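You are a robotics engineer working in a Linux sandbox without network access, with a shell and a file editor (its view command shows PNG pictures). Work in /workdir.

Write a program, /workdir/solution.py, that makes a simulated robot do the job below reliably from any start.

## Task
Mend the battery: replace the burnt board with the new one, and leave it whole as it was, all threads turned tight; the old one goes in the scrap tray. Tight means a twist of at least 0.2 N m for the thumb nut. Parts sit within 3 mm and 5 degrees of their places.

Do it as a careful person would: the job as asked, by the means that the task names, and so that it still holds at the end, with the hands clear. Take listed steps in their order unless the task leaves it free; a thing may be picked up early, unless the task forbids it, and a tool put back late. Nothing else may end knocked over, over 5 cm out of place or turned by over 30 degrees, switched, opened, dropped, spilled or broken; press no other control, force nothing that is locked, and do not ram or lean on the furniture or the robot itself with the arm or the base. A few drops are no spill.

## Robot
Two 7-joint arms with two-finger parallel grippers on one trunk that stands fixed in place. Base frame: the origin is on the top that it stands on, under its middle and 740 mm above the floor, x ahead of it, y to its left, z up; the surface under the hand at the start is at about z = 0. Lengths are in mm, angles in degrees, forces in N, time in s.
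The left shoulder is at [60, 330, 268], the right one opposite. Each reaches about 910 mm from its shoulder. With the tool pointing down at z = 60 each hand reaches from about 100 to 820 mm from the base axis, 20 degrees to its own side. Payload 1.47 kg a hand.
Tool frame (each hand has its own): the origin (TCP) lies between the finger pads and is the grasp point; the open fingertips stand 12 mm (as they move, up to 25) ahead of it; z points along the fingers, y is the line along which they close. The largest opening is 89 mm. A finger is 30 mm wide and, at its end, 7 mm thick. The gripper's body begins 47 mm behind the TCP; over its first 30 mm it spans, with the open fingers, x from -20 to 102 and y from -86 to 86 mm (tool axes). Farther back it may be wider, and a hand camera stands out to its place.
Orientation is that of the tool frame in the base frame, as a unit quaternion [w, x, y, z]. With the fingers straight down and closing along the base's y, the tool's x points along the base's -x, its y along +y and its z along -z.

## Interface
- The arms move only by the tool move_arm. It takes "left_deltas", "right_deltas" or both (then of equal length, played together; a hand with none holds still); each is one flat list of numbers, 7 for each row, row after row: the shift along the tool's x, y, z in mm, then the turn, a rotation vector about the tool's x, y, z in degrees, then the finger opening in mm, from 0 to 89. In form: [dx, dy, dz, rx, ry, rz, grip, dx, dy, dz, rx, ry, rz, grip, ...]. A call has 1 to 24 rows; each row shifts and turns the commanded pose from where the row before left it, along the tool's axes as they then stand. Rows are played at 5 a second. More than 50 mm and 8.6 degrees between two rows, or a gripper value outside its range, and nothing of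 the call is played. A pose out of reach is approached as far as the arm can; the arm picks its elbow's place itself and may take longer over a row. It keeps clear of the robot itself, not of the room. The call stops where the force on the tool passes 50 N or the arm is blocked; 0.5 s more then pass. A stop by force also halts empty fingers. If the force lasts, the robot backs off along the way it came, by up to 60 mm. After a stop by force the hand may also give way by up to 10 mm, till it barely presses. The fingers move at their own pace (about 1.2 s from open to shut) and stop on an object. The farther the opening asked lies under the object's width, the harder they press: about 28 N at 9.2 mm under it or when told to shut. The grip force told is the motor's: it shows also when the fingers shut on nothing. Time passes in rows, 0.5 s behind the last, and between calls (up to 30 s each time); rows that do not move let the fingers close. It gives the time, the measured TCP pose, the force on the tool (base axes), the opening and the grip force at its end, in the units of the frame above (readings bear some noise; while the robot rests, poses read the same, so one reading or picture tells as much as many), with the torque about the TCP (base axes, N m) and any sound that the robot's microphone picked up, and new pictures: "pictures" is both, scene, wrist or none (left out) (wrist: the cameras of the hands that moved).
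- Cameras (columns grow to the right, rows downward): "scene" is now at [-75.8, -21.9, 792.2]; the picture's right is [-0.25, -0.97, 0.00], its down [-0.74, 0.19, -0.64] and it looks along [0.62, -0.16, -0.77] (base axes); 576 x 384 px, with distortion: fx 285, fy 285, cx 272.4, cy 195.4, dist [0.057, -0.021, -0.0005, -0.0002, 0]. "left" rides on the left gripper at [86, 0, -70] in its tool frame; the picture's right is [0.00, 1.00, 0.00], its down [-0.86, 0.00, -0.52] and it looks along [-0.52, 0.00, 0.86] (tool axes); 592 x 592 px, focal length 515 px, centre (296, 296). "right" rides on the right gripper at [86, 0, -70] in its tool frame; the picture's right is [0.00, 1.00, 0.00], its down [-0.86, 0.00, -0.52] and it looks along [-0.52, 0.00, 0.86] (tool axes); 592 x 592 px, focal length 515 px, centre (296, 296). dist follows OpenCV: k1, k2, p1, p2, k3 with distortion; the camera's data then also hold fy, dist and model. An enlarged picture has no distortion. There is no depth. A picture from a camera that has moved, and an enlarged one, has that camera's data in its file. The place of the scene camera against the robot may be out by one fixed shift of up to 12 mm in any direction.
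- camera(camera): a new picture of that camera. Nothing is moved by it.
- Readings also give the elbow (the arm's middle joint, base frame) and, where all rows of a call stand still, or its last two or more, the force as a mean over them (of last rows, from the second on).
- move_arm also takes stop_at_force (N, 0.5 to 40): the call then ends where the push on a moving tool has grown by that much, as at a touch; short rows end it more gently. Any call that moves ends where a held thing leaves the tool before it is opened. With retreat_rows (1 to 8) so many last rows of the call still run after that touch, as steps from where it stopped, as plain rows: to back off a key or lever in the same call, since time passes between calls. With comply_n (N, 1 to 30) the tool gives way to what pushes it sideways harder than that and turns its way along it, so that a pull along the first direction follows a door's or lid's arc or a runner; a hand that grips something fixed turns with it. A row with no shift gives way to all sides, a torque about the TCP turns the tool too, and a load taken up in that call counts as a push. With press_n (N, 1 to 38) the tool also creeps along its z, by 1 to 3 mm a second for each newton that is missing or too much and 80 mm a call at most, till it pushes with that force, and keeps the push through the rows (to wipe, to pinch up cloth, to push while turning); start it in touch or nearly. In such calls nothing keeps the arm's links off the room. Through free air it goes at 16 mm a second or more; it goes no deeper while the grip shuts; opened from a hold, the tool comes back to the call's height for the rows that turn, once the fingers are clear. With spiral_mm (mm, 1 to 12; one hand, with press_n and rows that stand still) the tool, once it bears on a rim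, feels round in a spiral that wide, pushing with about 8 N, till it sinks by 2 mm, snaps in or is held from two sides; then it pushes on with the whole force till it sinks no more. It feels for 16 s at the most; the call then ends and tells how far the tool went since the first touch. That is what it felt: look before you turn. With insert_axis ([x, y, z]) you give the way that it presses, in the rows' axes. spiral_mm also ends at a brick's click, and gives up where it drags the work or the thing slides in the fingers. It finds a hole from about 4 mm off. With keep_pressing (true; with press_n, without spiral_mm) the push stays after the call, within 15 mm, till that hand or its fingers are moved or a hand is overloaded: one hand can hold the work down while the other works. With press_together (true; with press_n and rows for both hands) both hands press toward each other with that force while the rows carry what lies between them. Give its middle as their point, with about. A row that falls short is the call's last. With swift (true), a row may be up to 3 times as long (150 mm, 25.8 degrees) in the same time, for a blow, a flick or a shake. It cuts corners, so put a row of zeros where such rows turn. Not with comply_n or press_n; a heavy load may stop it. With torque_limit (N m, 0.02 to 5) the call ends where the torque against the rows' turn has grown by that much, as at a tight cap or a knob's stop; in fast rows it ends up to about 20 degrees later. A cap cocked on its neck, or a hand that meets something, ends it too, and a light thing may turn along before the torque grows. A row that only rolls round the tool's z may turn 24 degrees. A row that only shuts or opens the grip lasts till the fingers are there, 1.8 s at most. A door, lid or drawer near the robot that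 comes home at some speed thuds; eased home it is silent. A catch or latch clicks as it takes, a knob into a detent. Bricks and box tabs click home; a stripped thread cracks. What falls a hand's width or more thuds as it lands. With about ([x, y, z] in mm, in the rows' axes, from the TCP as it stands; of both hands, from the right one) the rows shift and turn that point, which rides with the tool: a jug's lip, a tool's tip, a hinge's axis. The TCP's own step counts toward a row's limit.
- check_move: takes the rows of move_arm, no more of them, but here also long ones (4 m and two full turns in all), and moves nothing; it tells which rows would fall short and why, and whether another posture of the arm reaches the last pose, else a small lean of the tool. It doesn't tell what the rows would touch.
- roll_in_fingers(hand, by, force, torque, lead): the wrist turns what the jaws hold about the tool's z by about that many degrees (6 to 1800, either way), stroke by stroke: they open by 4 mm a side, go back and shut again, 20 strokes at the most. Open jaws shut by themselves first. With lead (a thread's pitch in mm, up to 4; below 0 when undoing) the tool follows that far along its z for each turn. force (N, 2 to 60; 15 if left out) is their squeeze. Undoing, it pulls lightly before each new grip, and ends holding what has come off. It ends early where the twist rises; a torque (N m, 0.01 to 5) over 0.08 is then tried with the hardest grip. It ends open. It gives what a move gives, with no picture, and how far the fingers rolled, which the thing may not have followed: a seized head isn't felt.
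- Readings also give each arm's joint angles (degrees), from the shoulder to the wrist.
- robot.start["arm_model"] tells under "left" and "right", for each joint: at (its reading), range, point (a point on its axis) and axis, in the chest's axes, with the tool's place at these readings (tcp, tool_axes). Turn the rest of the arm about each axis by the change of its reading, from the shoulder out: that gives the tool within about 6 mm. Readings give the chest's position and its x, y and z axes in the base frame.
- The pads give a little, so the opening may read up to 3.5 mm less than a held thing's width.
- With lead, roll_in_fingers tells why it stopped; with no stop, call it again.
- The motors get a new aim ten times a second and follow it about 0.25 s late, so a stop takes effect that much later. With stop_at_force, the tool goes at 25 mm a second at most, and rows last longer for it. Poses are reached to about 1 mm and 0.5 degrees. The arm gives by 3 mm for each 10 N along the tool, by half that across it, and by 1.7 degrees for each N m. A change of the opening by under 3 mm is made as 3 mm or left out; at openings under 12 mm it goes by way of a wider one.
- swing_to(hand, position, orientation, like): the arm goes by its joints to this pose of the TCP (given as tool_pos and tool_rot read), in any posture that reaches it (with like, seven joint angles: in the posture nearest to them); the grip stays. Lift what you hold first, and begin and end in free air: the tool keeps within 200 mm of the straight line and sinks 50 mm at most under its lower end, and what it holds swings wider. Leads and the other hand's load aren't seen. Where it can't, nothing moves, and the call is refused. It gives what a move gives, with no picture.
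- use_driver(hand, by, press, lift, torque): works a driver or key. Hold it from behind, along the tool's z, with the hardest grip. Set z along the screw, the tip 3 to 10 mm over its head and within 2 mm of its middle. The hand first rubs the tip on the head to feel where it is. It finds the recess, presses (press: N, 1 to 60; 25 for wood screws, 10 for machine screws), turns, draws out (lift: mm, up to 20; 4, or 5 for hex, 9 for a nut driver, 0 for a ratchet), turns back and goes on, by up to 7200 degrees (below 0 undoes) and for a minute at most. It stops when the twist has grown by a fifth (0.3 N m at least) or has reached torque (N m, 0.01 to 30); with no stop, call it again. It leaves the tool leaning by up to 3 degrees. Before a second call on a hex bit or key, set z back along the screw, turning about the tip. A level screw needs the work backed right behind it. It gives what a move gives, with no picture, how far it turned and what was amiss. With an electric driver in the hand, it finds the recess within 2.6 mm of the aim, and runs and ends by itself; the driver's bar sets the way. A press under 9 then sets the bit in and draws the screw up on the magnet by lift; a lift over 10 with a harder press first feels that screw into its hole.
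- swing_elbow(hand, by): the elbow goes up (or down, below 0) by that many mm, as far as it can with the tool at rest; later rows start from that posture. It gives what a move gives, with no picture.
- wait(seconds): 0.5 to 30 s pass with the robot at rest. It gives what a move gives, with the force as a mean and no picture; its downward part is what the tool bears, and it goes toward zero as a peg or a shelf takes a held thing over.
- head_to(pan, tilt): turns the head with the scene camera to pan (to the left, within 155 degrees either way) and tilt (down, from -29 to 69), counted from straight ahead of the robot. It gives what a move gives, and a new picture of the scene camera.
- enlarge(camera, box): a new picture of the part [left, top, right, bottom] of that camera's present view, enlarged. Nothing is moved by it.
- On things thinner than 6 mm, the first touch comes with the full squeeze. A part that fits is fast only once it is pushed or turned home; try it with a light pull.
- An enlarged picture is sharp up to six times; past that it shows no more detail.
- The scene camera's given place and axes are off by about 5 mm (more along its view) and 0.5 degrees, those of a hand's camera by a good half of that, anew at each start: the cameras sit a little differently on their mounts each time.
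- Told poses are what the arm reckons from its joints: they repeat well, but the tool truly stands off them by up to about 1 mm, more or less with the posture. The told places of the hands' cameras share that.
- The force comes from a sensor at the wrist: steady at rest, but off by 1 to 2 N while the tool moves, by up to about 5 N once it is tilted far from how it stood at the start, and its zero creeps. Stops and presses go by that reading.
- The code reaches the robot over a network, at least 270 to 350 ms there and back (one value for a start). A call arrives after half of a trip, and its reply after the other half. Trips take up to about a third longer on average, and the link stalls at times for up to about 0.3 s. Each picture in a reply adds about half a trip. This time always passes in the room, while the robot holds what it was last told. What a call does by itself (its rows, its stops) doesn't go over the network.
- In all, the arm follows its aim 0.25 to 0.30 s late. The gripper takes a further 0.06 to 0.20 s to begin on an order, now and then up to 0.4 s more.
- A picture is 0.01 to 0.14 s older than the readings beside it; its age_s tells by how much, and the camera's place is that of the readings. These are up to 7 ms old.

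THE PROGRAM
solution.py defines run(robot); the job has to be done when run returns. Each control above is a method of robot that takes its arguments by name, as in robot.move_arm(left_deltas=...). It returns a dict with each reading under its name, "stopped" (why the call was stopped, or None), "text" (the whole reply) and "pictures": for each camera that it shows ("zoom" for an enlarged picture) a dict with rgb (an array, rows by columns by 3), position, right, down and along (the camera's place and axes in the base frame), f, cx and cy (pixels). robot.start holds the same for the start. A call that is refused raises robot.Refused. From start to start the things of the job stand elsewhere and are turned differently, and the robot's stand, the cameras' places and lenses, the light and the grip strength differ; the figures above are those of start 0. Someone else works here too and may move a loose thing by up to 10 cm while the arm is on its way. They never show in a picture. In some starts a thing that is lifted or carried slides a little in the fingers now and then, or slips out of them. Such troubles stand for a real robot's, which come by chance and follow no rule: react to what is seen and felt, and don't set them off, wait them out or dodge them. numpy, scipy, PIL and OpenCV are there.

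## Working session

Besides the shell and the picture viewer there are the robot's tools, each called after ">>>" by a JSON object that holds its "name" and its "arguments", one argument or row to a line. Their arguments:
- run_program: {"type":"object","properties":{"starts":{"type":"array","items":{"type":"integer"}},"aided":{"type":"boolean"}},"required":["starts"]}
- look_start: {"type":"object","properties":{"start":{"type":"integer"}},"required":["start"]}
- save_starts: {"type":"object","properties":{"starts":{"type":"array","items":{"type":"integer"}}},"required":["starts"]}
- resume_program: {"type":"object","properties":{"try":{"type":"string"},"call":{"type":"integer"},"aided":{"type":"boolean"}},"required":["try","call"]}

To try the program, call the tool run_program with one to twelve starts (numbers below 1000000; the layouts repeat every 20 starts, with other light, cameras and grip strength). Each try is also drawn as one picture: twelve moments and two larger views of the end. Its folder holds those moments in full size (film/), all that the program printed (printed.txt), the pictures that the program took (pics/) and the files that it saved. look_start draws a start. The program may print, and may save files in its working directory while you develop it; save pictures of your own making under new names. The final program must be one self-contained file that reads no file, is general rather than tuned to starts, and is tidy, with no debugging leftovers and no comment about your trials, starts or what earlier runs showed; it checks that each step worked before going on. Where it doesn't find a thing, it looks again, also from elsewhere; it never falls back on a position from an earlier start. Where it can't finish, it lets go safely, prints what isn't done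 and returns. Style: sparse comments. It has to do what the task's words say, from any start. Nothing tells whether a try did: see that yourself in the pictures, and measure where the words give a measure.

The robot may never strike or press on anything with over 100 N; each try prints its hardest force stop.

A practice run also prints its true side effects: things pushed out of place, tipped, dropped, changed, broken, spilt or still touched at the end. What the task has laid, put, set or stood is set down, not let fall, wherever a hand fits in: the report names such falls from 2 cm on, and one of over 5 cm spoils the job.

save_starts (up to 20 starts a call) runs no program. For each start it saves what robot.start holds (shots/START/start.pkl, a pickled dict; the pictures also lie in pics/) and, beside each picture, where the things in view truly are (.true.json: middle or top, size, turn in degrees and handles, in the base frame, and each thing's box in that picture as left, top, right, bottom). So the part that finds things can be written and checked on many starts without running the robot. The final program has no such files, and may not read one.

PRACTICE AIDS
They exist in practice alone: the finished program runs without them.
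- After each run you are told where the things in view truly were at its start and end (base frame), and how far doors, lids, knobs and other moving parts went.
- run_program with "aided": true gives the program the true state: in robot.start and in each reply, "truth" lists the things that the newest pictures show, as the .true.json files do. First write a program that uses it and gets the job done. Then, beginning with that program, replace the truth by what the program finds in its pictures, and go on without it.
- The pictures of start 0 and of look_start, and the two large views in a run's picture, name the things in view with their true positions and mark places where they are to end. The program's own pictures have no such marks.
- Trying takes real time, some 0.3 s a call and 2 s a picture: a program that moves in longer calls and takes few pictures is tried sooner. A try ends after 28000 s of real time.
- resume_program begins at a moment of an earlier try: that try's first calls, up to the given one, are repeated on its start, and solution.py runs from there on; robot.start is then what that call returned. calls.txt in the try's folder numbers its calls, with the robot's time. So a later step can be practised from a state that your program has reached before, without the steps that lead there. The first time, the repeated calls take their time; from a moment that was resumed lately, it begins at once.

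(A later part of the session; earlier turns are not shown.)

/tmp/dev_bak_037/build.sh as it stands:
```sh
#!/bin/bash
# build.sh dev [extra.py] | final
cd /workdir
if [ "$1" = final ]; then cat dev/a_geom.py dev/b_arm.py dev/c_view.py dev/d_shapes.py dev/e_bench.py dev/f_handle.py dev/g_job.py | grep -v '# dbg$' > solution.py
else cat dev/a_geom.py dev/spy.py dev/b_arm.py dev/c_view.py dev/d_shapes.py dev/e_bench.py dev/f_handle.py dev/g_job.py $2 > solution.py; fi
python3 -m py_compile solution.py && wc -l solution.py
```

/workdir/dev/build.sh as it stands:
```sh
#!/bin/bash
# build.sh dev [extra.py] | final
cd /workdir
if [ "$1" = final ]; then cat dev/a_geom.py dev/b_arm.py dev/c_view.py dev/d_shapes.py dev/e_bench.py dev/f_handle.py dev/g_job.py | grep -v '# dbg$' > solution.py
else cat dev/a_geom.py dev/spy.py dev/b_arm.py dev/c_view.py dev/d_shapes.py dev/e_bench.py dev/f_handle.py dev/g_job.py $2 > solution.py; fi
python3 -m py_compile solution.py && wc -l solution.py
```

```bash
cd /workdir && cat dev/f_handle.py
```

```text
# ---------------------------------------------------------------- handling

HOVER, LIFT = 70.0, 55.0
TRIES = 12
LEVEL, LOOSE, ASKEW = (6, 6, 0.3, 0.1, 0.1, 6), (6, 6, 4, 4, 4, 6), (10, 10, 10, 12, 12, 10)
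ON_STUD = (0.5, 0.5, 4, 0.1, 0.1, 1)
IN_FINGERS = (4, 1, 3, 1, 5, 1)  # along and about the axes of the tool
CHANGE_COST, RELAY_COST = 1.0, 6.0
NUDGES = [np.zeros(3)] + [radius * np.array([np.cos(angle), np.sin(angle), 0]) for radius in (1.4, 2.7)
                          for angle in np.radians((0, 180, 60, 240, 120, 300))]
Way = namedtuple("Way", "cost arm grip goal goals")


def askew(thing, T, view):
    """Poses with one edge propped up that take about the same place in the view as the level pose T."""
    ray = view.camera[:3, 3] - T[:3, 3]
    for (axis, arm), angle in itertools.product(((X, thing.half[1]), (Y, thing.half[0])), (12, -12, 25, -25, 42, -42)):
        rise = arm * abs(np.sin(np.radians(angle)))
        yield pose(ray * rise / ray[2]) @ T @ pose(turn=axis * angle)


class Handler:
    """Finds, takes, carries and sets down the loose things."""

    def __init__(self, robot):
        self.robot = robot
        self.arms = [Arm(robot, "left"), Arm(robot, "right")]
        self.bench = Bench(self.arms)
        self.workers, self.active, self.bumps = self.arms, None, 0
        self.pack_by_arm = {}  # each arm reckons the pack's place a little differently

    # ---- moving

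    def travel(self, arm, goal, onward=()):
        """Go to a pose from which the arm can also follow the onward stations. Returns whether it went."""
        arm.lift_elbow()
        routes = self.bench.routes(arm, arm.aim, arm.present_roll(), goal, arm.held, arm.grip)
        for stations in itertools.islice(routes, 0, 8, 2):
            if arm.can_follow(stations + list(onward)):
                try:
                    arm.follow(stations)
                except Bump as bump:
                    self.keep_higher(bump)
                    return self.travel(arm, goal, onward)
                return True
        return self.sidestep(arm) and self.travel(arm, goal, onward)

    def keep_higher(self, bump):
        log("   BUMP")  # dbg
        self.bumps += 1
        self.bench.headroom = min(60, self.bench.headroom + 25)
        if self.bumps > 5:
            raise Trouble(bump)

    def step(self, arm, T, onward):
        """Go straight to a pose close by, if there is room and a way on from it. Returns whether it went."""
        body = apply(T, laden_hand(arm.held, arm.grip))
        free = (np.isfinite(self.bench.strain(arm, T, arm.held)) and self.bench.room(body, arm.held) > 3
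                and arm.can_follow([T, onward]))
        if free:
            arm.follow([T])
        return free

    def sidestep(self, arm):
        """Get out from under a part of the robot that bars the way up. Returns whether it had to, and did."""
        rise = 160 - arm.aim[2, 3]
        if rise < 10 or arm.can_follow([raised(arm.aim, rise / 2), raised(arm.aim, rise)]):
            return False
        log("   SIDESTEP")  # dbg
        places = [pose(shift) @ arm.aim for shift in circle(0, 0, 40, 0, 8)[0]]
        places.sort(key=lambda T: -self.bench.to_robot(backed(T, WRIST_BACK)[:3, 3]))
        return any(self.step(arm, T, raised(T, rise)) for T in places)

    def use(self, arm):
        """Take the other arm out of this one's way."""
        if arm is self.active:
            return
        for idle in self.workers:
            if idle is not arm:
                self.park(idle)
        self.active = arm
        self.bench.pack.pose = self.pack_by_arm.get(arm, self.bench.pack.pose)

    def park(self, arm):
        for bearing in (50, 30, 10, -15, -40):
            place = apply(flat(*arm.shoulder, arm.sign * bearing), (250, 0, 310))
            if self.travel(arm, arm.posed(place, np.clip(arm.present_roll(), -140, 140))):
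                arm.lift_elbow()
                return
        raise Trouble(f"the {arm.side} arm can't be taken out of the way")

    def stand_clear(self, arm):
        """Lift the hand over all things and draw it in, unturned, to where it has room to roll."""
        top, out = at_height(arm.aim, max(arm.aim[2, 3], 370)), (arm.aim[:3, 3] - arm.shoulder) * (X + Y)
        stations = [top, pose(-unit(out) * max(0, norm(out) - 430)) @ top]
        if arm.can_follow(stations):
            arm.follow(stations)
        else:
            self.park(arm)

    # ---- looking

    def overview(self, point):
        x, y = point[:2]
        reply = self.robot.head_to(pan=float(np.degrees(np.arctan2(y, x + 90))),
                                   tilt=float(min(68, np.degrees(np.arctan2(780, np.hypot(x + 90, y))))))
        return View(reply["pictures"]["scene"])

    def look_round(self, arm):
        """Pictures to all sides from high up."""
        self.stand_clear(arm)
        p, views = arm.aim[:3, 3], []
        for roll in np.array((135, 45, -45, -135)) * np.sign(arm.present_roll() or 1):
            stations = arm.sweep(arm.aim, arm.present_roll(), arm.posed(p, roll), 0)
            if arm.can_follow(stations):
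                arm.follow(stations)
                views.append(self.past_load(arm, arm.look()))
        return views

    def past_load(self, arm, view):
        return view.behind(apply(arm.held.pose, arm.held.hull)) if arm.held else view

    def sightings(self, thing, view, radius, levels):
        """What may be the thing near its last place in a hand camera's view, as (quality, pose, lie)."""
        bench, found, places = self.bench, [], []
        view = bench.unmistakable(thing, view)
        clear = view.under(apply(bench.pack.pose, PACK_ROOF), apply(bench.pack.pose, BAY_MOUTH))

        def measure(lie, start, play, doubt):
            T, agree = fit(lie.shape, [clear], start, play, (16, 10, 6, 4, 3))
            log("   sight", thing.name, [l is lie for l in thing.lies].index(True), show(start), show(T), "%.2f %.2f" % (agree, likeness(lie.shape, [view], T)))  # dbg
            if apply(T, thing.hull)[:, 2].min() > -3:
                found.append((agree - doubt - 1.5 * max(0, 0.55 - likeness(lie.shape, [view], T)), T, lie))

        for z in levels:
            rough, like = search(thing.lies[0].shape, [view], thing.pose[:2, 3], radius, z, max(2.5, radius / 60),
                                 partial(bench.has_level, thing, z))
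            if like > 0.25 and bench.has_level(thing, z, rough[:3, 3]):
                places.append(rough)
        for rough, lie in itertools.product(places, thing.lies):
            starts = [rough]
            if thing in bench.nuts:
                starts = [search(lie.shape, [view], rough[:2, 3], 14, rough[2, 3], 1.0, yaws=(yaw, yaw + 60))[0]
                          for yaw in range(0, max(lie.shape.symmetry, 1), 60)]
            for start in starts:
                measure(lie, start, LEVEL, 0)
                measure(lie, start, LOOSE, 0.15)
        if thing in bench.nuts:
            measure(thing.lies[0], bench.pack.pose @ pose((bench.studs[thing], 0, HATCH_TOP + 2)), ON_STUD, -0.1)
        if thing is bench.tray:  # unless its ends show, it is where it was
            measure(thing.lie, thing.pose, LEVEL, -0.02)
        if thing in bench.plates:
            if tilt_of(thing.pose) > 4:
                measure(thing.lie, thing.pose, LOOSE, 0)
            if not any(quality > 0.84 for quality, _, _ in found):
                for start in [T for rough in places for T in askew(thing, rough, view)]:
                    measure(thing.lie, start, ASKEW, 0.1)
        return found

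    def accept(self, thing, sightings, least=0.55):
        quality, T, lie = max(sightings, key=itemgetter(0), default=(0, None, None))
        log("   seen", thing.name, "%.2f" % quality, T is not None and show(T), [l is lie for l in thing.lies + (lie,)].index(True))  # dbg
        if quality > least:
            thing.adopt(T, lie)
        return quality > least

    def sight(self, thing, view):
        """Measure a thing that is about where it was. Returns whether it was seen."""
        return self.accept(thing, self.sightings(thing, view, 45, [self.bench.level_under(thing)]))

    def spot(self, thing, views, least=0.55):
        """Place a thing roughly, anywhere on the bench. Returns whether it was seen."""
        views = [self.bench.unmistakable(thing, view) for view in views]
        shape, step = thing.lies[0].shape, min(8.0, max(4.0, thing.half[1] / 6))
        within, yaws = partial(self.bench.could_hold, thing), self.bench.likely_yaws(thing)
        T, like = max((search(shape, some, (420, 0), 640, 0.0, step, within, yaws)
                       for some in [views] + [[view] for view in views[:-1] if shape.rims]), key=itemgetter(1))
        log("   spot", thing.name, "%.2f" % like, show(T))  # dbg
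        if like > least:
            thing.adopt(T)
        return like > least

    def seek(self, thing):
        """Look for a thing from above its last place. Returns whether it was seen."""
        arm, found, levels = self.active, [], self.bench.levels(thing)
        for z, turn in ((240, 0), (240, 120), (240, -120), (380, 0), (380, 120)):
            roll = np.clip(wrap(arm.present_roll() + turn), -140, 140)
            if self.travel(arm, arm.posed([*thing.pose[:2, 3], z], roll)) or not turn:
                found += self.sightings(thing, self.past_load(arm, arm.look()), 220, levels)
                if self.accept(thing, found, 0.75):
                    return True
        return self.accept(thing, found)

    def find(self, thing):
        """Look for a thing that has been moved or has fallen: from above, then from everywhere."""
        arm = self.active
        arm.follow([raised(arm.aim, 40)])
        if not arm.held:
            arm.opening = WIDE
        if self.seek(thing):
            return
        views = [self.overview(thing.pose[:3, 3])]
        if not (self.spot(thing, views, 0.45) and self.seek(thing)):
            views = [view for worker in self.workers for view in self.look_round(worker)] + views
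            if not self.spot(thing, views, 0.45):
                raise Missing(thing)
            self.seek(thing)

    def check_pack(self, view, shape=PACK):
        T, agree = fit(shape, [view], self.bench.pack.pose, (0.7, 0.7, 0.2, 0.05, 0.05, 0.3), (7, 4, 3))
        log("   pack", show(T), "%.2f" % agree)  # dbg
        if agree > 0.6:
            self.adopt_pack(view.arm, T)

    def adopt_pack(self, arm, T):
        self.bench.pack.pose = self.pack_by_arm[arm] = flat(*T[:2, 3], 0, yaw_of(T))

    def check_grip(self, arm, view):
        """Measure how the held thing sits in the fingers."""
        thing, view = arm.held, copy.copy(view)
        if thing.fallen:
            return
        view.gap = max(view.gap, 2 * thing.half[1] + 10) if not thing.shape.symmetry else view.gap
        frame = flat(0, 0, 0, yaw_of(arm.grip.pose))
        shape, found = thing.lie.held_shape, []
        shape = Shape(0, [], moved(shape.rims, inv(frame)), [apply(inv(frame), bump) for bump in shape.bumps])
        for slide in ((0, 0, 0), (4, 0, 0), (-4, 0, 0), (0, 0, -4), (0, -8, 0), (0, 8, 0)):
            start = arm.tool @ pose((slide[0], 0, -slide[2])) @ inv(arm.grip.pose) @ frame @ pose(turn=(0, slide[1], 0))
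            found.append(fit(shape, [view], start, IN_FINGERS, (16, 10, 6, 4, 3)))
            if found[-1][1] > 0.82:
                break
        T, agree = max(found, key=lambda f: f[1])
        log("   in hand", thing.name, (inv(frame) @ arm.grip.pose @ inv(arm.tool) @ T)[:3, 3], turn_of(inv(frame) @ arm.grip.pose @ inv(arm.tool) @ T), "%.2f" % agree, len(found), show(T @ inv(frame)))  # dbg
        if agree > 0.5:
            thing.pose = T @ inv(frame)
            arm.grip = arm.grip._replace(pose=inv(thing.pose) @ arm.tool)

    # ---- planning

    def effort(self, arm, thing, grip, place):
        T = place @ grip.pose
        strain = self.bench.strain(arm, T, thing, grip.opening)
        return strain if np.isinf(strain) else max(strain, self.bench.strain(arm, backed(T, HOVER), thing))

    def ranked(self, arm, thing, grip, goals, keep):
        """The goals that are easiest with this grip, as (cost, goal)."""
        best = []
        for goal in sorted(goals, key=by_cost):
            if len(best) == keep and goal.cost >= best[-1][0]:
                break
            cost = goal.cost + self.effort(arm, thing, grip, goal.pose)
            if np.isfinite(cost):
                best = sorted(best + [(cost, goal)], key=by_cost)[:keep]
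        return best

    def change_cost(self, arm):
        return 0.0 if arm is self.active else CHANGE_COST

    def holds(self, thing, grips, in_pack):
        return [(grip.cost + self.change_cost(arm), arm, grip)
                for arm in (thing.fitters if in_pack else self.workers) for grip in grips]

    def ways(self, thing, grips, goals):
        pack, ways = self.bench.pack, []
        in_pack = pack.distance(thing.pose[:3, 3]) < 0 or any(goal.base is pack for goal in goals)
        for cost, arm, grip in self.holds(thing, grips, in_pack):
            cost += self.effort(arm, thing, grip, thing.pose)
            if np.isfinite(cost):
                cost += self.bench.cramp(thing, grip)
                ways += [Way(cost + more, arm, grip, goal, goals)
                         for more, goal in self.ranked(arm, thing, grip.release, goals, 2)]
        return sorted(ways, key=by_cost)

    def handy(self, thing, spot):
        """Whether the thing, once upright at this spot, is easy to take again."""
        return any(self.effort(arm, thing, grip, spot.pose) < 1
                   for arm in self.workers for grip in thing.lies[0].grips[::3])

    def stopovers(self, thing, grips, goals):
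        """Spots on the mat from which one of these grips brings the thing to one of the goals."""
        holds = self.holds(thing, grips, any(goal.base is self.bench.pack for goal in goals))
        ends = sorted(((cost + more, arm, grip) for cost, arm, grip in holds
                       for more, _ in self.ranked(arm, thing, grip.release, goals, 1)), key=by_cost)[:4]
        spots = [spot._replace(cost=spot.cost + RELAY_COST + min(
            (cost + self.effort(arm, thing, grip, spot.pose) for cost, arm, grip in ends), default=np.inf))
            for spot in self.bench.spots(thing)]
        return sorted((spot for spot in spots if np.isfinite(spot.cost)), key=by_cost)[:150]

    def choices(self, thing, goals):
        """The ways to try in turn: the easy direct ones, then the others and those with a stopover."""
        grips = thing.lie.grips
        if thing.fallen:
            goals = [spot for spot in self.bench.spots(thing, 800) if self.handy(thing, spot)]
        ways = self.ways(thing, grips, goals)
        easy = [way for way in ways if way.cost < RELAY_COST + 2]
        yield easy
        relays = self.ways(thing, thing.lie.spare_grips or grips, self.stopovers(thing, grips, goals))
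        yield sorted(ways[len(easy):] + relays, key=by_cost)

    def approach(self, thing, goals):
        """Choose a way that the arm can follow to its end, and go above the thing."""
        for ways in self.choices(thing, goals):
            for arm in dict.fromkeys(way.arm for way in ways):
                for way in [way for way in ways if way.arm is arm][:20]:
                    if self.start_on(thing, way):
                        return way
        raise Trouble(f"no hand can bring the {thing.name} to its place")

    def course(self, thing, way):
        """The stations from the grasp to the goal, or None."""
        arm, first, last = way.arm, thing.pose @ way.grip.pose, way.goal.pose @ way.grip.release.pose
        lifted = raised(first, LIFT)
        carried = next(self.bench.routes(arm, lifted, arm.roll(first), backed(last, HOVER), thing, way.grip), None)
        log("   way", thing.name, arm.side, "%.1f" % way.cost, "grip %.0f/%.0f" % (yaw_of(way.grip.pose), tilt_of(way.grip.pose) * np.sign(way.grip.pose[2, 0])), show(way.goal.pose), "rolls %.0f %.0f stretch %.0f %.0f" % (arm.roll(first), arm.roll(last), arm.stretch(first), arm.stretch(last)), "z", carried and int(carried[1][2, 3]))  # dbg
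        return carried and [first, lifted, *carried, last]

    def start_on(self, thing, way):
        course = self.course(thing, way)
        if not course:
            return False
        self.use(way.arm)
        way.arm.opening = AJAR
        return self.travel(way.arm, backed(course[0], HOVER), course)

    # ---- taking and setting down

    def take(self, thing, goals):
        for _ in range(TRIES):
            way = self.approach(thing, goals)
            arm, grip, expected, lie = way.arm, way.grip, thing.pose, thing.lie
            seen = self.sight(thing, arm.look())
            shift, turn = apart(expected, thing.pose)
            course = seen and thing.lie is lie and self.course(thing, way)
            if not course or not arm.can_follow(course):
                thing.failures.append(expected @ grip.pose)
            elif shift < 15 and turn < 8:
                break
            if not seen:
                raise Missing(thing)
        else:
            raise Missing(thing)
        T = thing.pose @ grip.pose
        arm.opening = grip.opening
        arm.settle(backed(T, 36))
        T = backed(arm.aim, -36)
        blocked = arm.feel(T, 4, 8)
        if not blocked:
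            arm.fingers(max(0, grip.width - 12))
        if blocked or abs(arm.gap - grip.width) > 2.5:
            arm.fingers(grip.opening)
            arm.follow([backed(arm.aim, HOVER)])
            thing.failures.append(T)
            raise Missing(thing)
        arm.held, arm.grip = thing, grip
        if arm.feel(raised(T, 20), 4, 12):
            arm.feel(T)
            self.let_go(arm)
            thing.failures.append(T)
            raise Missing(thing)
        arm.follow([raised(T, LIFT)])
        arm.grip = grip.release
        return way

    def let_go(self, arm):
        arm.held = None
        arm.fingers(arm.grip.opening)
        arm.follow([backed(arm.aim, HOVER)])

    def bring_over(self, arm, goals):
        """Carry the held thing above the easiest goal, and measure both there."""
        thing, bench = arm.held, self.bench
        for _ in range(TRIES):
            for _, goal in self.ranked(arm, thing, arm.grip, goals, 12):
                T = goal.pose @ arm.grip.pose
                if self.travel(arm, backed(T, HOVER), [T]):
                    break
            else:
                return None
            if goal.base is bench.tray:  # a step back brings the tray's near end into the picture
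                self.step(arm, arm.aim @ pose(35 * X), raised(T, 30))
            view, expected = arm.look(), goal.pose
            self.check_grip(arm, view)
            view = self.past_load(arm, view)
            if goal.base is bench.pack:
                self.check_pack(view, OPEN_PACK if thing is bench.new else PACK)
            elif goal.base and not self.sight(goal.base, view):
                self.find(goal.base)
                continue
            elif not goal.base and bench.occupied(thing, goal.pose, view):
                log("   OCCUPIED", show(goal.pose))  # dbg
                goals = [other for other in goals if apart(other.pose, goal.pose)[0] > 50]
                continue
            if apart(expected, goal.pose)[0] < 10:
                return goal
        return None

    def put(self, arm, goals):
        """Set the held thing down at a goal. Returns whether it is seen to lie there."""
        thing, goal = arm.held, self.bring_over(arm, goals)
        if goal is None:
            return False
        exact = goal.base is self.bench.pack
        for shift in NUDGES[:1] + NUDGES[:7 if exact else 1]:
            T = goal.pose @ pose(shift) @ arm.grip.pose
            gap = 30 if goal.base else 15
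            arm.settle(raised(T, gap))
            arm.feel(raised(arm.aim, -gap - 3))
            height = thing.pose[2, 3] - goal.pose[2, 3]
            log("   put", thing.name, shift, "height %.2f" % height)  # dbg
            if height < (2.0 if exact else 10.0):
                break
            arm.follow([raised(T, 30)])
            self.check_grip(arm, arm.look())
        else:
            arm.follow([raised(arm.aim, 40)])
            self.bench.block(goal.pose)
            return False
        self.let_go(arm)
        if thing.fallen:
            self.find(thing)
            return False
        arm.fingers(AJAR)
        view = arm.look()
        if not self.sight(thing, view):
            self.find(thing)
        if exact:
            self.check_pack(view, OPEN_PACK if thing is self.bench.new else PACK)
            shift, turn = apart(goal.pose, thing.pose)
            return shift < 2.2 and turn < 2.5
        if goal.base and not self.sight(goal.base, view):
            self.find(goal.base)
        return not goal.base or self.bench.in_tray(thing)

    def carry(self, thing, goals=None, setter=None):
        """Bring a thing to one of the goals, or else aside, whatever happens to it on the way.

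        A nut that lands on its stud is left there, as the thread may hold it.
        """
        for _ in range(TRIES):
            arm = next((arm for arm in self.arms if arm.held is thing), None)
            if not arm and (self.bench.on_stud(thing) or not goals and self.bench.lies_aside(thing)):
                return
            try:
                targets = final = goals or self.bench.spots(thing)
                if not arm:
                    way = self.take(thing, final)
                    arm, targets = way.arm, way.goals
                if targets is not final:
                    self.put(arm, targets)
                elif (setter or self.put)(arm, targets):
                    return
                if arm.held and goals:
                    self.put(arm, self.bench.spots(thing))
            except Missing as missing:
                log("   MISSING", missing.thing.name)  # dbg
                self.find(missing.thing)
            except Bump as bump:
                self.keep_higher(bump)
        raise Trouble(f"the {thing.name} doesn't stay in the fingers or doesn't go to its place")
```

```bash
cd /workdir && cat dev/g_job.py
```

```text
# ---------------------------------------------------------------- the job

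NUT_GRIP_Z = HATCH_TOP + 2.5 + TIP
NUT_WIDTH, NUT_OPEN, NUT_SHUT = NUT_GRIPS[0].width, NUT_GRIPS[0].opening, 13.0
THREAD_START = 78.0  # height of a nut that has sunk onto its stud
PITCH = 1.0
FEWEST_TURNS = 4.5  # a nut that stops sooner is jammed
FREE, TIGHT, AMPLE = 0.12, 0.22, 0.28  # twists in N m
DO_UP, UNDO = 1, -1
STROKES = ((-120, 10), (-150, 10), (-90, 10), (-95, 8), (-150, 8), (-45, 8), (-70, 6), (-145, 6), (0, 6))  # roll, rows
TRAY_ROOM = (69, 44)
ELBOW_ROOM = 250.0  # an arm that stands nearer to the bench's frame is only tucked away


class Job(Handler):
    def __init__(self, robot):
        super().__init__(robot)
        self.seat = flat(BAY_X, 0, BOARD_SEAT, 0)
        self.lid = flat(BAY_X, 0, PACK_TOP, 0)
        self.rolls = None  # the wrist's stroke at the stud in hand

    def steps(self):
        bench = self.bench
        nuts = bench.studs.items()
        return [
            ("find the things", self.survey),
            ("measure the pack", self.measure_pack),
            *[("take off a thumb nut", partial(self.remove_nut, *nut)) for nut in nuts],
            ("take off the hatch", partial(self.carry, bench.hatch)),
            ("put the burnt board in the scrap tray", partial(self.carry, bench.old, self.scrap_goals())),
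            ("fit the new board", partial(self.carry, bench.new, [Goal(0, bench.pack, self.seat)])),
            ("fit the hatch", partial(self.carry, bench.hatch, [Goal(0, bench.pack, self.lid)])),
            *[("screw a thumb nut on tight", partial(self.fit_nut, *nut)) for nut in nuts],
            ("check the closed pack", self.inspect),
        ]

    def scrap_goals(self):
        goals = []
        for x, y, yaw in itertools.product((0, -15, 15), (0, -10, 10), range(0, 360, 10)):
            place = flat(x, y, TRAY_FLOOR, yaw)
            spare = (TRAY_ROOM - abs(apply(place, self.bench.old.hull)[:, :2])).min()
            if spare >= 0:
                goals.append(Goal((18 - spare) / 10, self.bench.tray, place))
        return goals

    def survey(self):
        bench, start = self.bench, self.robot.start["pictures"]
        views = [View(start[arm.side], arm) for arm in self.arms] + [View(start["scene"]), self.overview((380, 0))]
        self.search_bench([bench.pack], views)
        self.workers = [arm for arm in self.arms if bench.to_back(arm.shoulder) > ELBOW_ROOM] or self.arms
        log("   back", bench.back, [arm.side for arm in self.workers])  # dbg
        for arm in self.arms:
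            if arm not in self.workers:
                arm.tuck()
                views.append(self.overview((450, 100 * arm.sign)))
            elif bench.to_back(arm.tool[:3, 3]) < 150:
                self.stand_clear(arm)
                views.append(self.overview((380, 100 * arm.sign)))
        self.search_bench([bench.leaflet, bench.tray, bench.new], views)
        self.lay_out_pack()

    def search_bench(self, things, views):
        """Place the things roughly, and add views from elsewhere as long as one is missing."""
        for arm, least in ((None, 0.65), (self.workers[0], 0.6), (self.workers[-1], 0.4)):
            if arm:
                views += self.look_round(arm) + [self.overview((380, 150 * arm.sign))]
            things = [thing for thing in things if not self.spot(thing, views, least)]
            if self.bench.pack.pose is not None:
                self.bench.map(views)
            if not things:
                return
        raise Missing(things[0])

    def lay_out_pack(self):
        bench = self.bench
        bench.hatch.pose, bench.old.pose = bench.pack.pose @ self.lid, bench.pack.pose @ self.seat
        for nut, x in bench.studs.items():
            nut.pose = bench.pack.pose @ flat(x, 0, HATCH_TOP, 0)

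    def measure_pack(self):
        """Measure the pack with each arm. What its rough place was out by also corrects its neighbours."""
        bench, rough = self.bench, self.bench.pack.pose[:3, 3]
        arms = sorted(self.workers, key=lambda arm: -sum(self.stud_strain(arm, x) for x in STUDS_X))
        fitters = [arm for arm in arms if self.calibrate(arm)]
        if not fitters:
            raise Trouble("the pack can't be measured")
        for thing in bench.things:
            thing.fitters = fitters
        for thing in (bench.tray, bench.leaflet):
            thing.pose = pose(bench.pack.pose[:3, 3] - rough) @ thing.pose

    def calibrate(self, arm):
        """Find the pack's pose and the hand camera's true mounting from views all round."""
        pack, views = self.bench.pack, []
        self.use(arm)
        arm.opening = WIDE
        side = np.sign(arm.present_roll() or 1)
        for x, z, roll in ((10, 240, 110), (-50, 180, 105), (110, 180, 35), (-30, 180, -35), (90, 180, -105),
                           (30, 220, -70), (30, 220, 0), (30, 220, 70)):
            if len(views) < 5 and self.travel(arm, arm.posed(apply(pack.pose, (x, 0, z)), roll * side)):
                views.append(arm.look())
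        if len(views) < 4:
            return False
        T, _ = search(CLOSED_PACK, views[:1], pack.pose[:2, 3], 60, 0.0, 2.5)
        T, _ = fit(CLOSED_PACK, views[:1], T, (8, 8, 4, 1, 1, 3), (16, 10, 6))
        T, agree = fit(CLOSED_PACK, views, flat(*T[:2, 3], 0, yaw_of(T)), (8, 8, 0.3, 0.05, 0.05, 3),
                       (30, 20, 12, 7, 4, 3), (4, 4, 4, 0.7, 0.7, 0.7))
        log("   calibrated", arm.side, show(T), "%.2f" % agree, arm.mount[:3, 3], turn_of(arm.mount))  # dbg
        if agree < 0.6:
            arm.mount = np.eye(4)
            return False
        self.adopt_pack(arm, T)
        self.lay_out_pack()
        self.bench.map(views)
        return True

    # ---- thumb nuts

    def over_stud(self, arm, x, z, roll):
        return arm.posed(apply(self.bench.pack.pose, (x, 0, z)), roll)

    def wound(self, arm, x, z, roll):
        """Rows over a stud from the wrist's present roll to this one."""
        return [self.over_stud(arm, x, z, r) for r in np.linspace(arm.present_roll(), roll, len(self.rolls))]

    def stud_strain(self, arm, x):
        return min(20, self.bench.strain(arm, self.over_stud(arm, x, NUT_GRIP_Z, 0)))

    def choose_stroke(self, arm, x, way):
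        """Go above a stud, to the start of the widest stroke that the wrist can make. Returns whether it has one."""
        for low, rows in STROKES:
            rolls = low + ROLL_STEP * np.arange(rows + 1)
            stroke = [self.over_stud(arm, x, NUT_GRIP_Z, roll) for roll in rolls[::way]]
            above = [raised(T, HOVER + THREAD_START - HATCH_TOP) for T in stroke]
            if (min(self.bench.room(apply(T, hand(AJAR)), arm.held) for T in stroke) > 15
                    and self.travel(arm, above[0], stroke) and arm.can_follow(above)):
                self.rolls = rolls
                return True
        return False

    def straddle(self, nut, x, z):
        """Bring the open fingers of the arm that suits it down round a nut on its stud."""
        for arm in sorted(nut.fitters, key=lambda arm: self.stud_strain(arm, x) + self.change_cost(arm)):
            self.use(arm)
            arm.opening = AJAR
            if self.choose_stroke(arm, x, UNDO):
                break
        else:
            raise Trouble("there is no room to turn a thumb nut")
        nut.fitters = [arm]
        self.check_pack(arm.look(), PACK._replace(rims=PACK.rims + moved(NUT.rims, pose((x, 0, nut.pose[2, 3])))))
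        arm.opening = NUT_OPEN
        arm.follow([self.over_stud(arm, x, z + 22, self.rolls[-1])])
        if arm.feel(raised(arm.aim, -22), 4, 8):
            raise Missing(nut)
        return arm

    def check_nut(self, arm, nut):
        if abs(arm.gap - NUT_WIDTH) > 2.5:
            arm.fingers(NUT_OPEN)
            raise Missing(nut)

    def stays(self, arm, zero):
        """Whether the nut in the fingers withstands a light pull. If not, it ends lifted off its stud."""
        return arm.force[2] - zero < -2.5 or arm.feel(raised(arm.aim, 8), 2, 5)

    def inch(self, arm, nut, x, first, last):
        """Turn a seated nut in small steps with the hardest grip, and give the twist after each."""
        arm.fingers(NUT_OPEN)
        arm.follow([self.over_stud(arm, x, NUT_GRIP_Z, first)])
        zero, way = arm.twist, np.sign(last - first)
        arm.fingers(0.0)
        self.check_nut(arm, nut)
        for roll in np.arange(first, last, 4 * way)[1:]:
            arm.play([self.over_stud(arm, x, NUT_GRIP_Z, roll)])
            yield way * (arm.twist - zero)

    def loosen(self, arm, nut, x):
        """Work a nut back until it runs free for longer than the fingers take to slip from rib to rib."""
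        for _ in range(24):
            twists = []
            for twist in self.inch(arm, nut, x, self.rolls[-1], self.rolls[0]):
                twists.append(twist)
                if len(twists) > 8 and max(twists[-8:]) < FREE:
                    log("   loose", np.array(twists))  # dbg
                    return
        raise Trouble("a thumb nut doesn't come loose")

    def unscrew(self, nut, x):
        """Turn a nut back stroke by stroke, until a light pull lifts it off."""
        arm = self.straddle(nut, x, NUT_GRIP_Z)
        lead, zero, z = PITCH * np.ptp(self.rolls) / 360, arm.force[2], NUT_GRIP_Z
        self.loosen(arm, nut, x)
        for _ in range(int(9 * PITCH / lead)):
            back = self.wound(arm, x, z, self.rolls[-1])
            stroke = [self.over_stud(arm, x, z, roll) for roll in self.rolls[::UNDO]]
            openings = [arm.opening] + [NUT_OPEN] * len(back) + [NUT_SHUT] * (len(stroke) + 1)
            if arm.play(back[:1] + back + stroke + [raised(stroke[-1], 2.6)], openings):
                break
            self.check_nut(arm, nut)
            z = min(z + lead, NUT_GRIP_Z + 6.5)
            if not self.stays(arm, zero):
                arm.held, arm.grip = nut, NUT_GRIPS[0]
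                arm.follow([raised(arm.aim, 40)])
                return
        arm.fingers(NUT_OPEN)
        raise Missing(nut)

    def remove_nut(self, nut, x):
        for _ in range(5):
            try:
                self.unscrew(nut, x)
            except Missing:
                self.find(nut)
            self.carry(nut)
            if not self.bench.on_stud(nut):
                return
        raise Trouble("a thumb nut can't be taken off")

    def fit_nut(self, nut, x):
        goals = [Goal(0, self.bench.pack, flat(x, 0, THREAD_START, yaw)) for yaw in range(0, 360, 30)]
        for _ in range(5):
            self.carry(nut, goals, partial(self.start_thread, x))
            try:
                arm = self.active if self.active.held else self.straddle(nut, x, NUT_GRIP_Z + 5)
                seated = self.screw_down(arm, nut, x)
                if seated:
                    self.tighten(arm, nut, x)
                arm.fingers(NUT_OPEN)
                arm.follow([raised(arm.aim, HOVER)])
                nut.pose = self.bench.pack.pose @ flat(x, 0, HATCH_TOP if seated else THREAD_START, 0)
                if seated:
                    return
                self.unscrew(nut, x)
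            except Missing:
                self.find(nut)
        raise Trouble("a thumb nut doesn't go down its thread")

    def start_thread(self, x, arm, _):
        """Set the held nut on its stud and turn it until the thread holds it."""
        nut, pack = arm.held, self.bench.pack
        if not self.choose_stroke(arm, x, DO_UP):
            return False
        yaw = yaw_of(arm.aim) - yaw_of(arm.grip.pose) - yaw_of(pack.pose)
        goal = self.bring_over(arm, [Goal(0, pack, flat(x, 0, THREAD_START, yaw))])
        if goal is None:
            return False
        for count, shift in enumerate(NUDGES[:1] + NUDGES):
            place = goal.pose @ pose(apply(flat(0, 0, 0, yaw_of(arm.grip.pose)), shift))
            arm.follow([raised(place @ arm.grip.pose, 9)])
            if count < 2 or count % 3 == 0:
                self.check_grip(arm, arm.look())
            arm.settle(raised(place @ arm.grip.pose, 7))
            zero = arm.force[2]
            arm.feel(raised(arm.aim, -9), 1.0)
            log("   nut", shift, "height %.2f" % nut.pose[2, 3])  # dbg
            if nut.pose[2, 3] < STUD_TOP - 0.4 and self.first_turn(arm, zero):
                return True
        arm.follow([raised(arm.aim, 50)])
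        return False

    def first_turn(self, arm, zero):
        """One stroke from the start of the thread, undone if it jams. Returns whether the thread holds."""
        place = raised(arm.aim, -0.8) @ inv(arm.grip.pose)
        turns, first = np.arange(0, np.ptp(self.rolls), 8.2), arm.present_roll()
        helix = [place @ flat(0, 0, -PITCH * turn / 360, -turn) @ arm.grip.pose for turn in turns]
        if arm.play(helix, torque_limit=0.15):
            arm.play(helix[:np.searchsorted(turns, arm.present_roll() - first) + 1][::-1])
            helix = helix[:1]
        arm.play([raised(helix[-1], 3.4)] * 3)
        holds = self.stays(arm, zero)
        arm.play(helix[-1:] if holds else [raised(T, 11) for T in helix[::-1]])
        return holds

    def screw_down(self, arm, nut, x):
        """Turn a nut from the start of its thread until it stops. Returns whether it went all the way."""
        rolls, turns, stops = self.rolls, 0, 0
        if arm.held:
            arm.held, turns = None, (arm.present_roll() - rolls[0]) / 360
            arm.fingers(NUT_OPEN)
            arm.follow([self.over_stud(arm, x, NUT_GRIP_Z + 4.5, arm.present_roll())])
        while turns < 10 and stops < (1 if turns > FEWEST_TURNS else 3):
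            z = NUT_GRIP_Z + max(0, 5.2 - PITCH * turns)
            back = self.wound(arm, x, z, rolls[0])
            arm.play(back + back[-1:], [NUT_OPEN] * len(back) + [NUT_SHUT])
            self.check_nut(arm, nut)
            stopped = arm.play([self.over_stud(arm, x, z, roll) for roll in rolls[1:]], torque_limit=0.15)
            stops = stops + 1 if stopped else 0
            turns += (arm.present_roll() - rolls[0]) / 360
        log("   turns %.2f" % turns)  # dbg
        return stops > 0 and turns > FEWEST_TURNS

    def tighten(self, arm, nut, x):
        """Turn on until the wrist feels the twist that is asked, with as much to spare as the grip gives."""
        twists = []
        for wanted in [AMPLE] * 3 + [TIGHT] * 5:
            first = np.clip(arm.present_roll() - 20, self.rolls[0], self.rolls[-1] - 60)
            twists += self.inch(arm, nut, x, first, first + 58)
            log("   twists", np.array(twists[-14:]))  # dbg
            if max(twists) >= wanted:
                return
        raise Trouble("a thumb nut doesn't get tight")

    def inspect(self):
        arm, pack = self.active, self.bench.pack
        arm.opening = WIDE
        if self.travel(arm, arm.posed(apply(pack.pose, (BAY_X, 0, 240)), np.clip(arm.present_roll(), -110, 110))):
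            view = arm.look()
            _, agree = fit(CLOSED_PACK, [view], pack.pose, LEVEL)
            log("   closed", "%.2f" % agree)  # dbg
            if agree < 0.5 or not all(self.sight(nut, view) and self.bench.on_stud(nut) for nut in self.bench.nuts):
                raise Trouble("the pack doesn't look whole")

    def withdraw(self):
        """Set down whatever is held and take the hands clear."""
        for arm in self.workers:
            with contextlib.suppress(Trouble, self.robot.Refused):
                if arm.held:
                    self.put(arm, self.bench.spots(arm.held))
            with contextlib.suppress(Trouble, self.robot.Refused):
                if arm.held:
                    arm.feel(at_height(arm.aim, 20), 3)
                    self.let_go(arm)
            with contextlib.suppress(Trouble, self.robot.Refused):
                if not arm.held and arm.aim[2, 3] < 250:
                    arm.fingers(min(arm.gap + 7, WIDE))
                    arm.follow([at_height(arm.aim, 250)])


def run(robot):
    robot = Spy(robot)  # dbg
    job = Job(robot)
    steps = job.steps()
    for done, (name, step) in enumerate(steps):
        log("==", name)  # dbg
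        try:
            step()
        except Exception as trouble:
            log(traceback.format_exc())  # dbg
            print(f"Stopped: {trouble}. Not done: " + "; ".join(name for name, _ in steps[done:]) + ".")
            break
    else:
        print("The new board is in, the pack is closed with both nuts tight, and the burnt board is in the tray.")
    job.withdraw()
```

```bash
cd /workdir && dev/build.sh dev && cat dev/odd.sh dev/brief.sh && df -h /workdir | tail -1 && du -sh runs
```

```text
1763 solution.py
#!/bin/bash
# odd.sh run-prefix... : only the unusual lines
for r in "$@"; do for d in /workdir/runs/$r*; do echo "=== $(basename $d) $(tail -1 $d/calls.txt)"; /workdir/dev/brief.sh $(basename $d)/ 2>/dev/null | awk '
/ check [LR] /{c++; next}
/ way /{next}
/ seen /{ for(i=1;i<=NF;i++) if ($i ~ /^[01]\.[0-9][0-9]$/) { if ($i < 0.8 || $NF != 0) print; break }; next}
/ pack \(/{ if ($NF < 0.7 && $NF > 0) print; next}
/ in hand /{ n=split($0,a,"]"); split(a[3],b," "); if (b[1] < 0.8 || b[2] > 1) print; next}
/ put .*height/{ if ($NF > 1.5 || $NF < -1.5) print; next}
/ nut \[/{ if ($NF > 79 || $0 !~ /\[0\. 0\. 0\.\]/) print; next}
/ spot /{ for(i=1;i<=NF;i++) if ($i ~ /^-?[01]\.[0-9][0-9]$/) { if ($i < 0.65) print; break }; next}
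/ == | back | twists| loose | strokes 10| seated| calibrated/{next}
{print} END{print "failed checks:", c+0}' | cut -c1-200; done; done
#!/bin/bash
# brief.sh run [from-step-regex] : decisions, failed checks and unexpected stops, each with the last call number
awk '/^#/{n=$1} /^#[0-9]+ check . ok/{next} /^#[0-9]+ check/{print substr($0,1,170); next} /^#/{ if ($0 ~ /stopped|REFUSED|heard|sound|left the/ && $0 !~ /TOUCH|torque_limit/) print substr($0,1,330); next} /^      T/{next} /^   sight/{next} /^    ~|^  File|^Traceback|^$/{next} {print n, substr($0,1,200)}' $(ls -d /workdir/runs/${1%/}$([[ $1 == */ ]] || echo "*") | head -1)/log.txt | tr -s ' ' | sed -n "/${2:-.}/,\$p"
/dev/vda        252G  3.8G   78G   5% /
2.3G	runs
```

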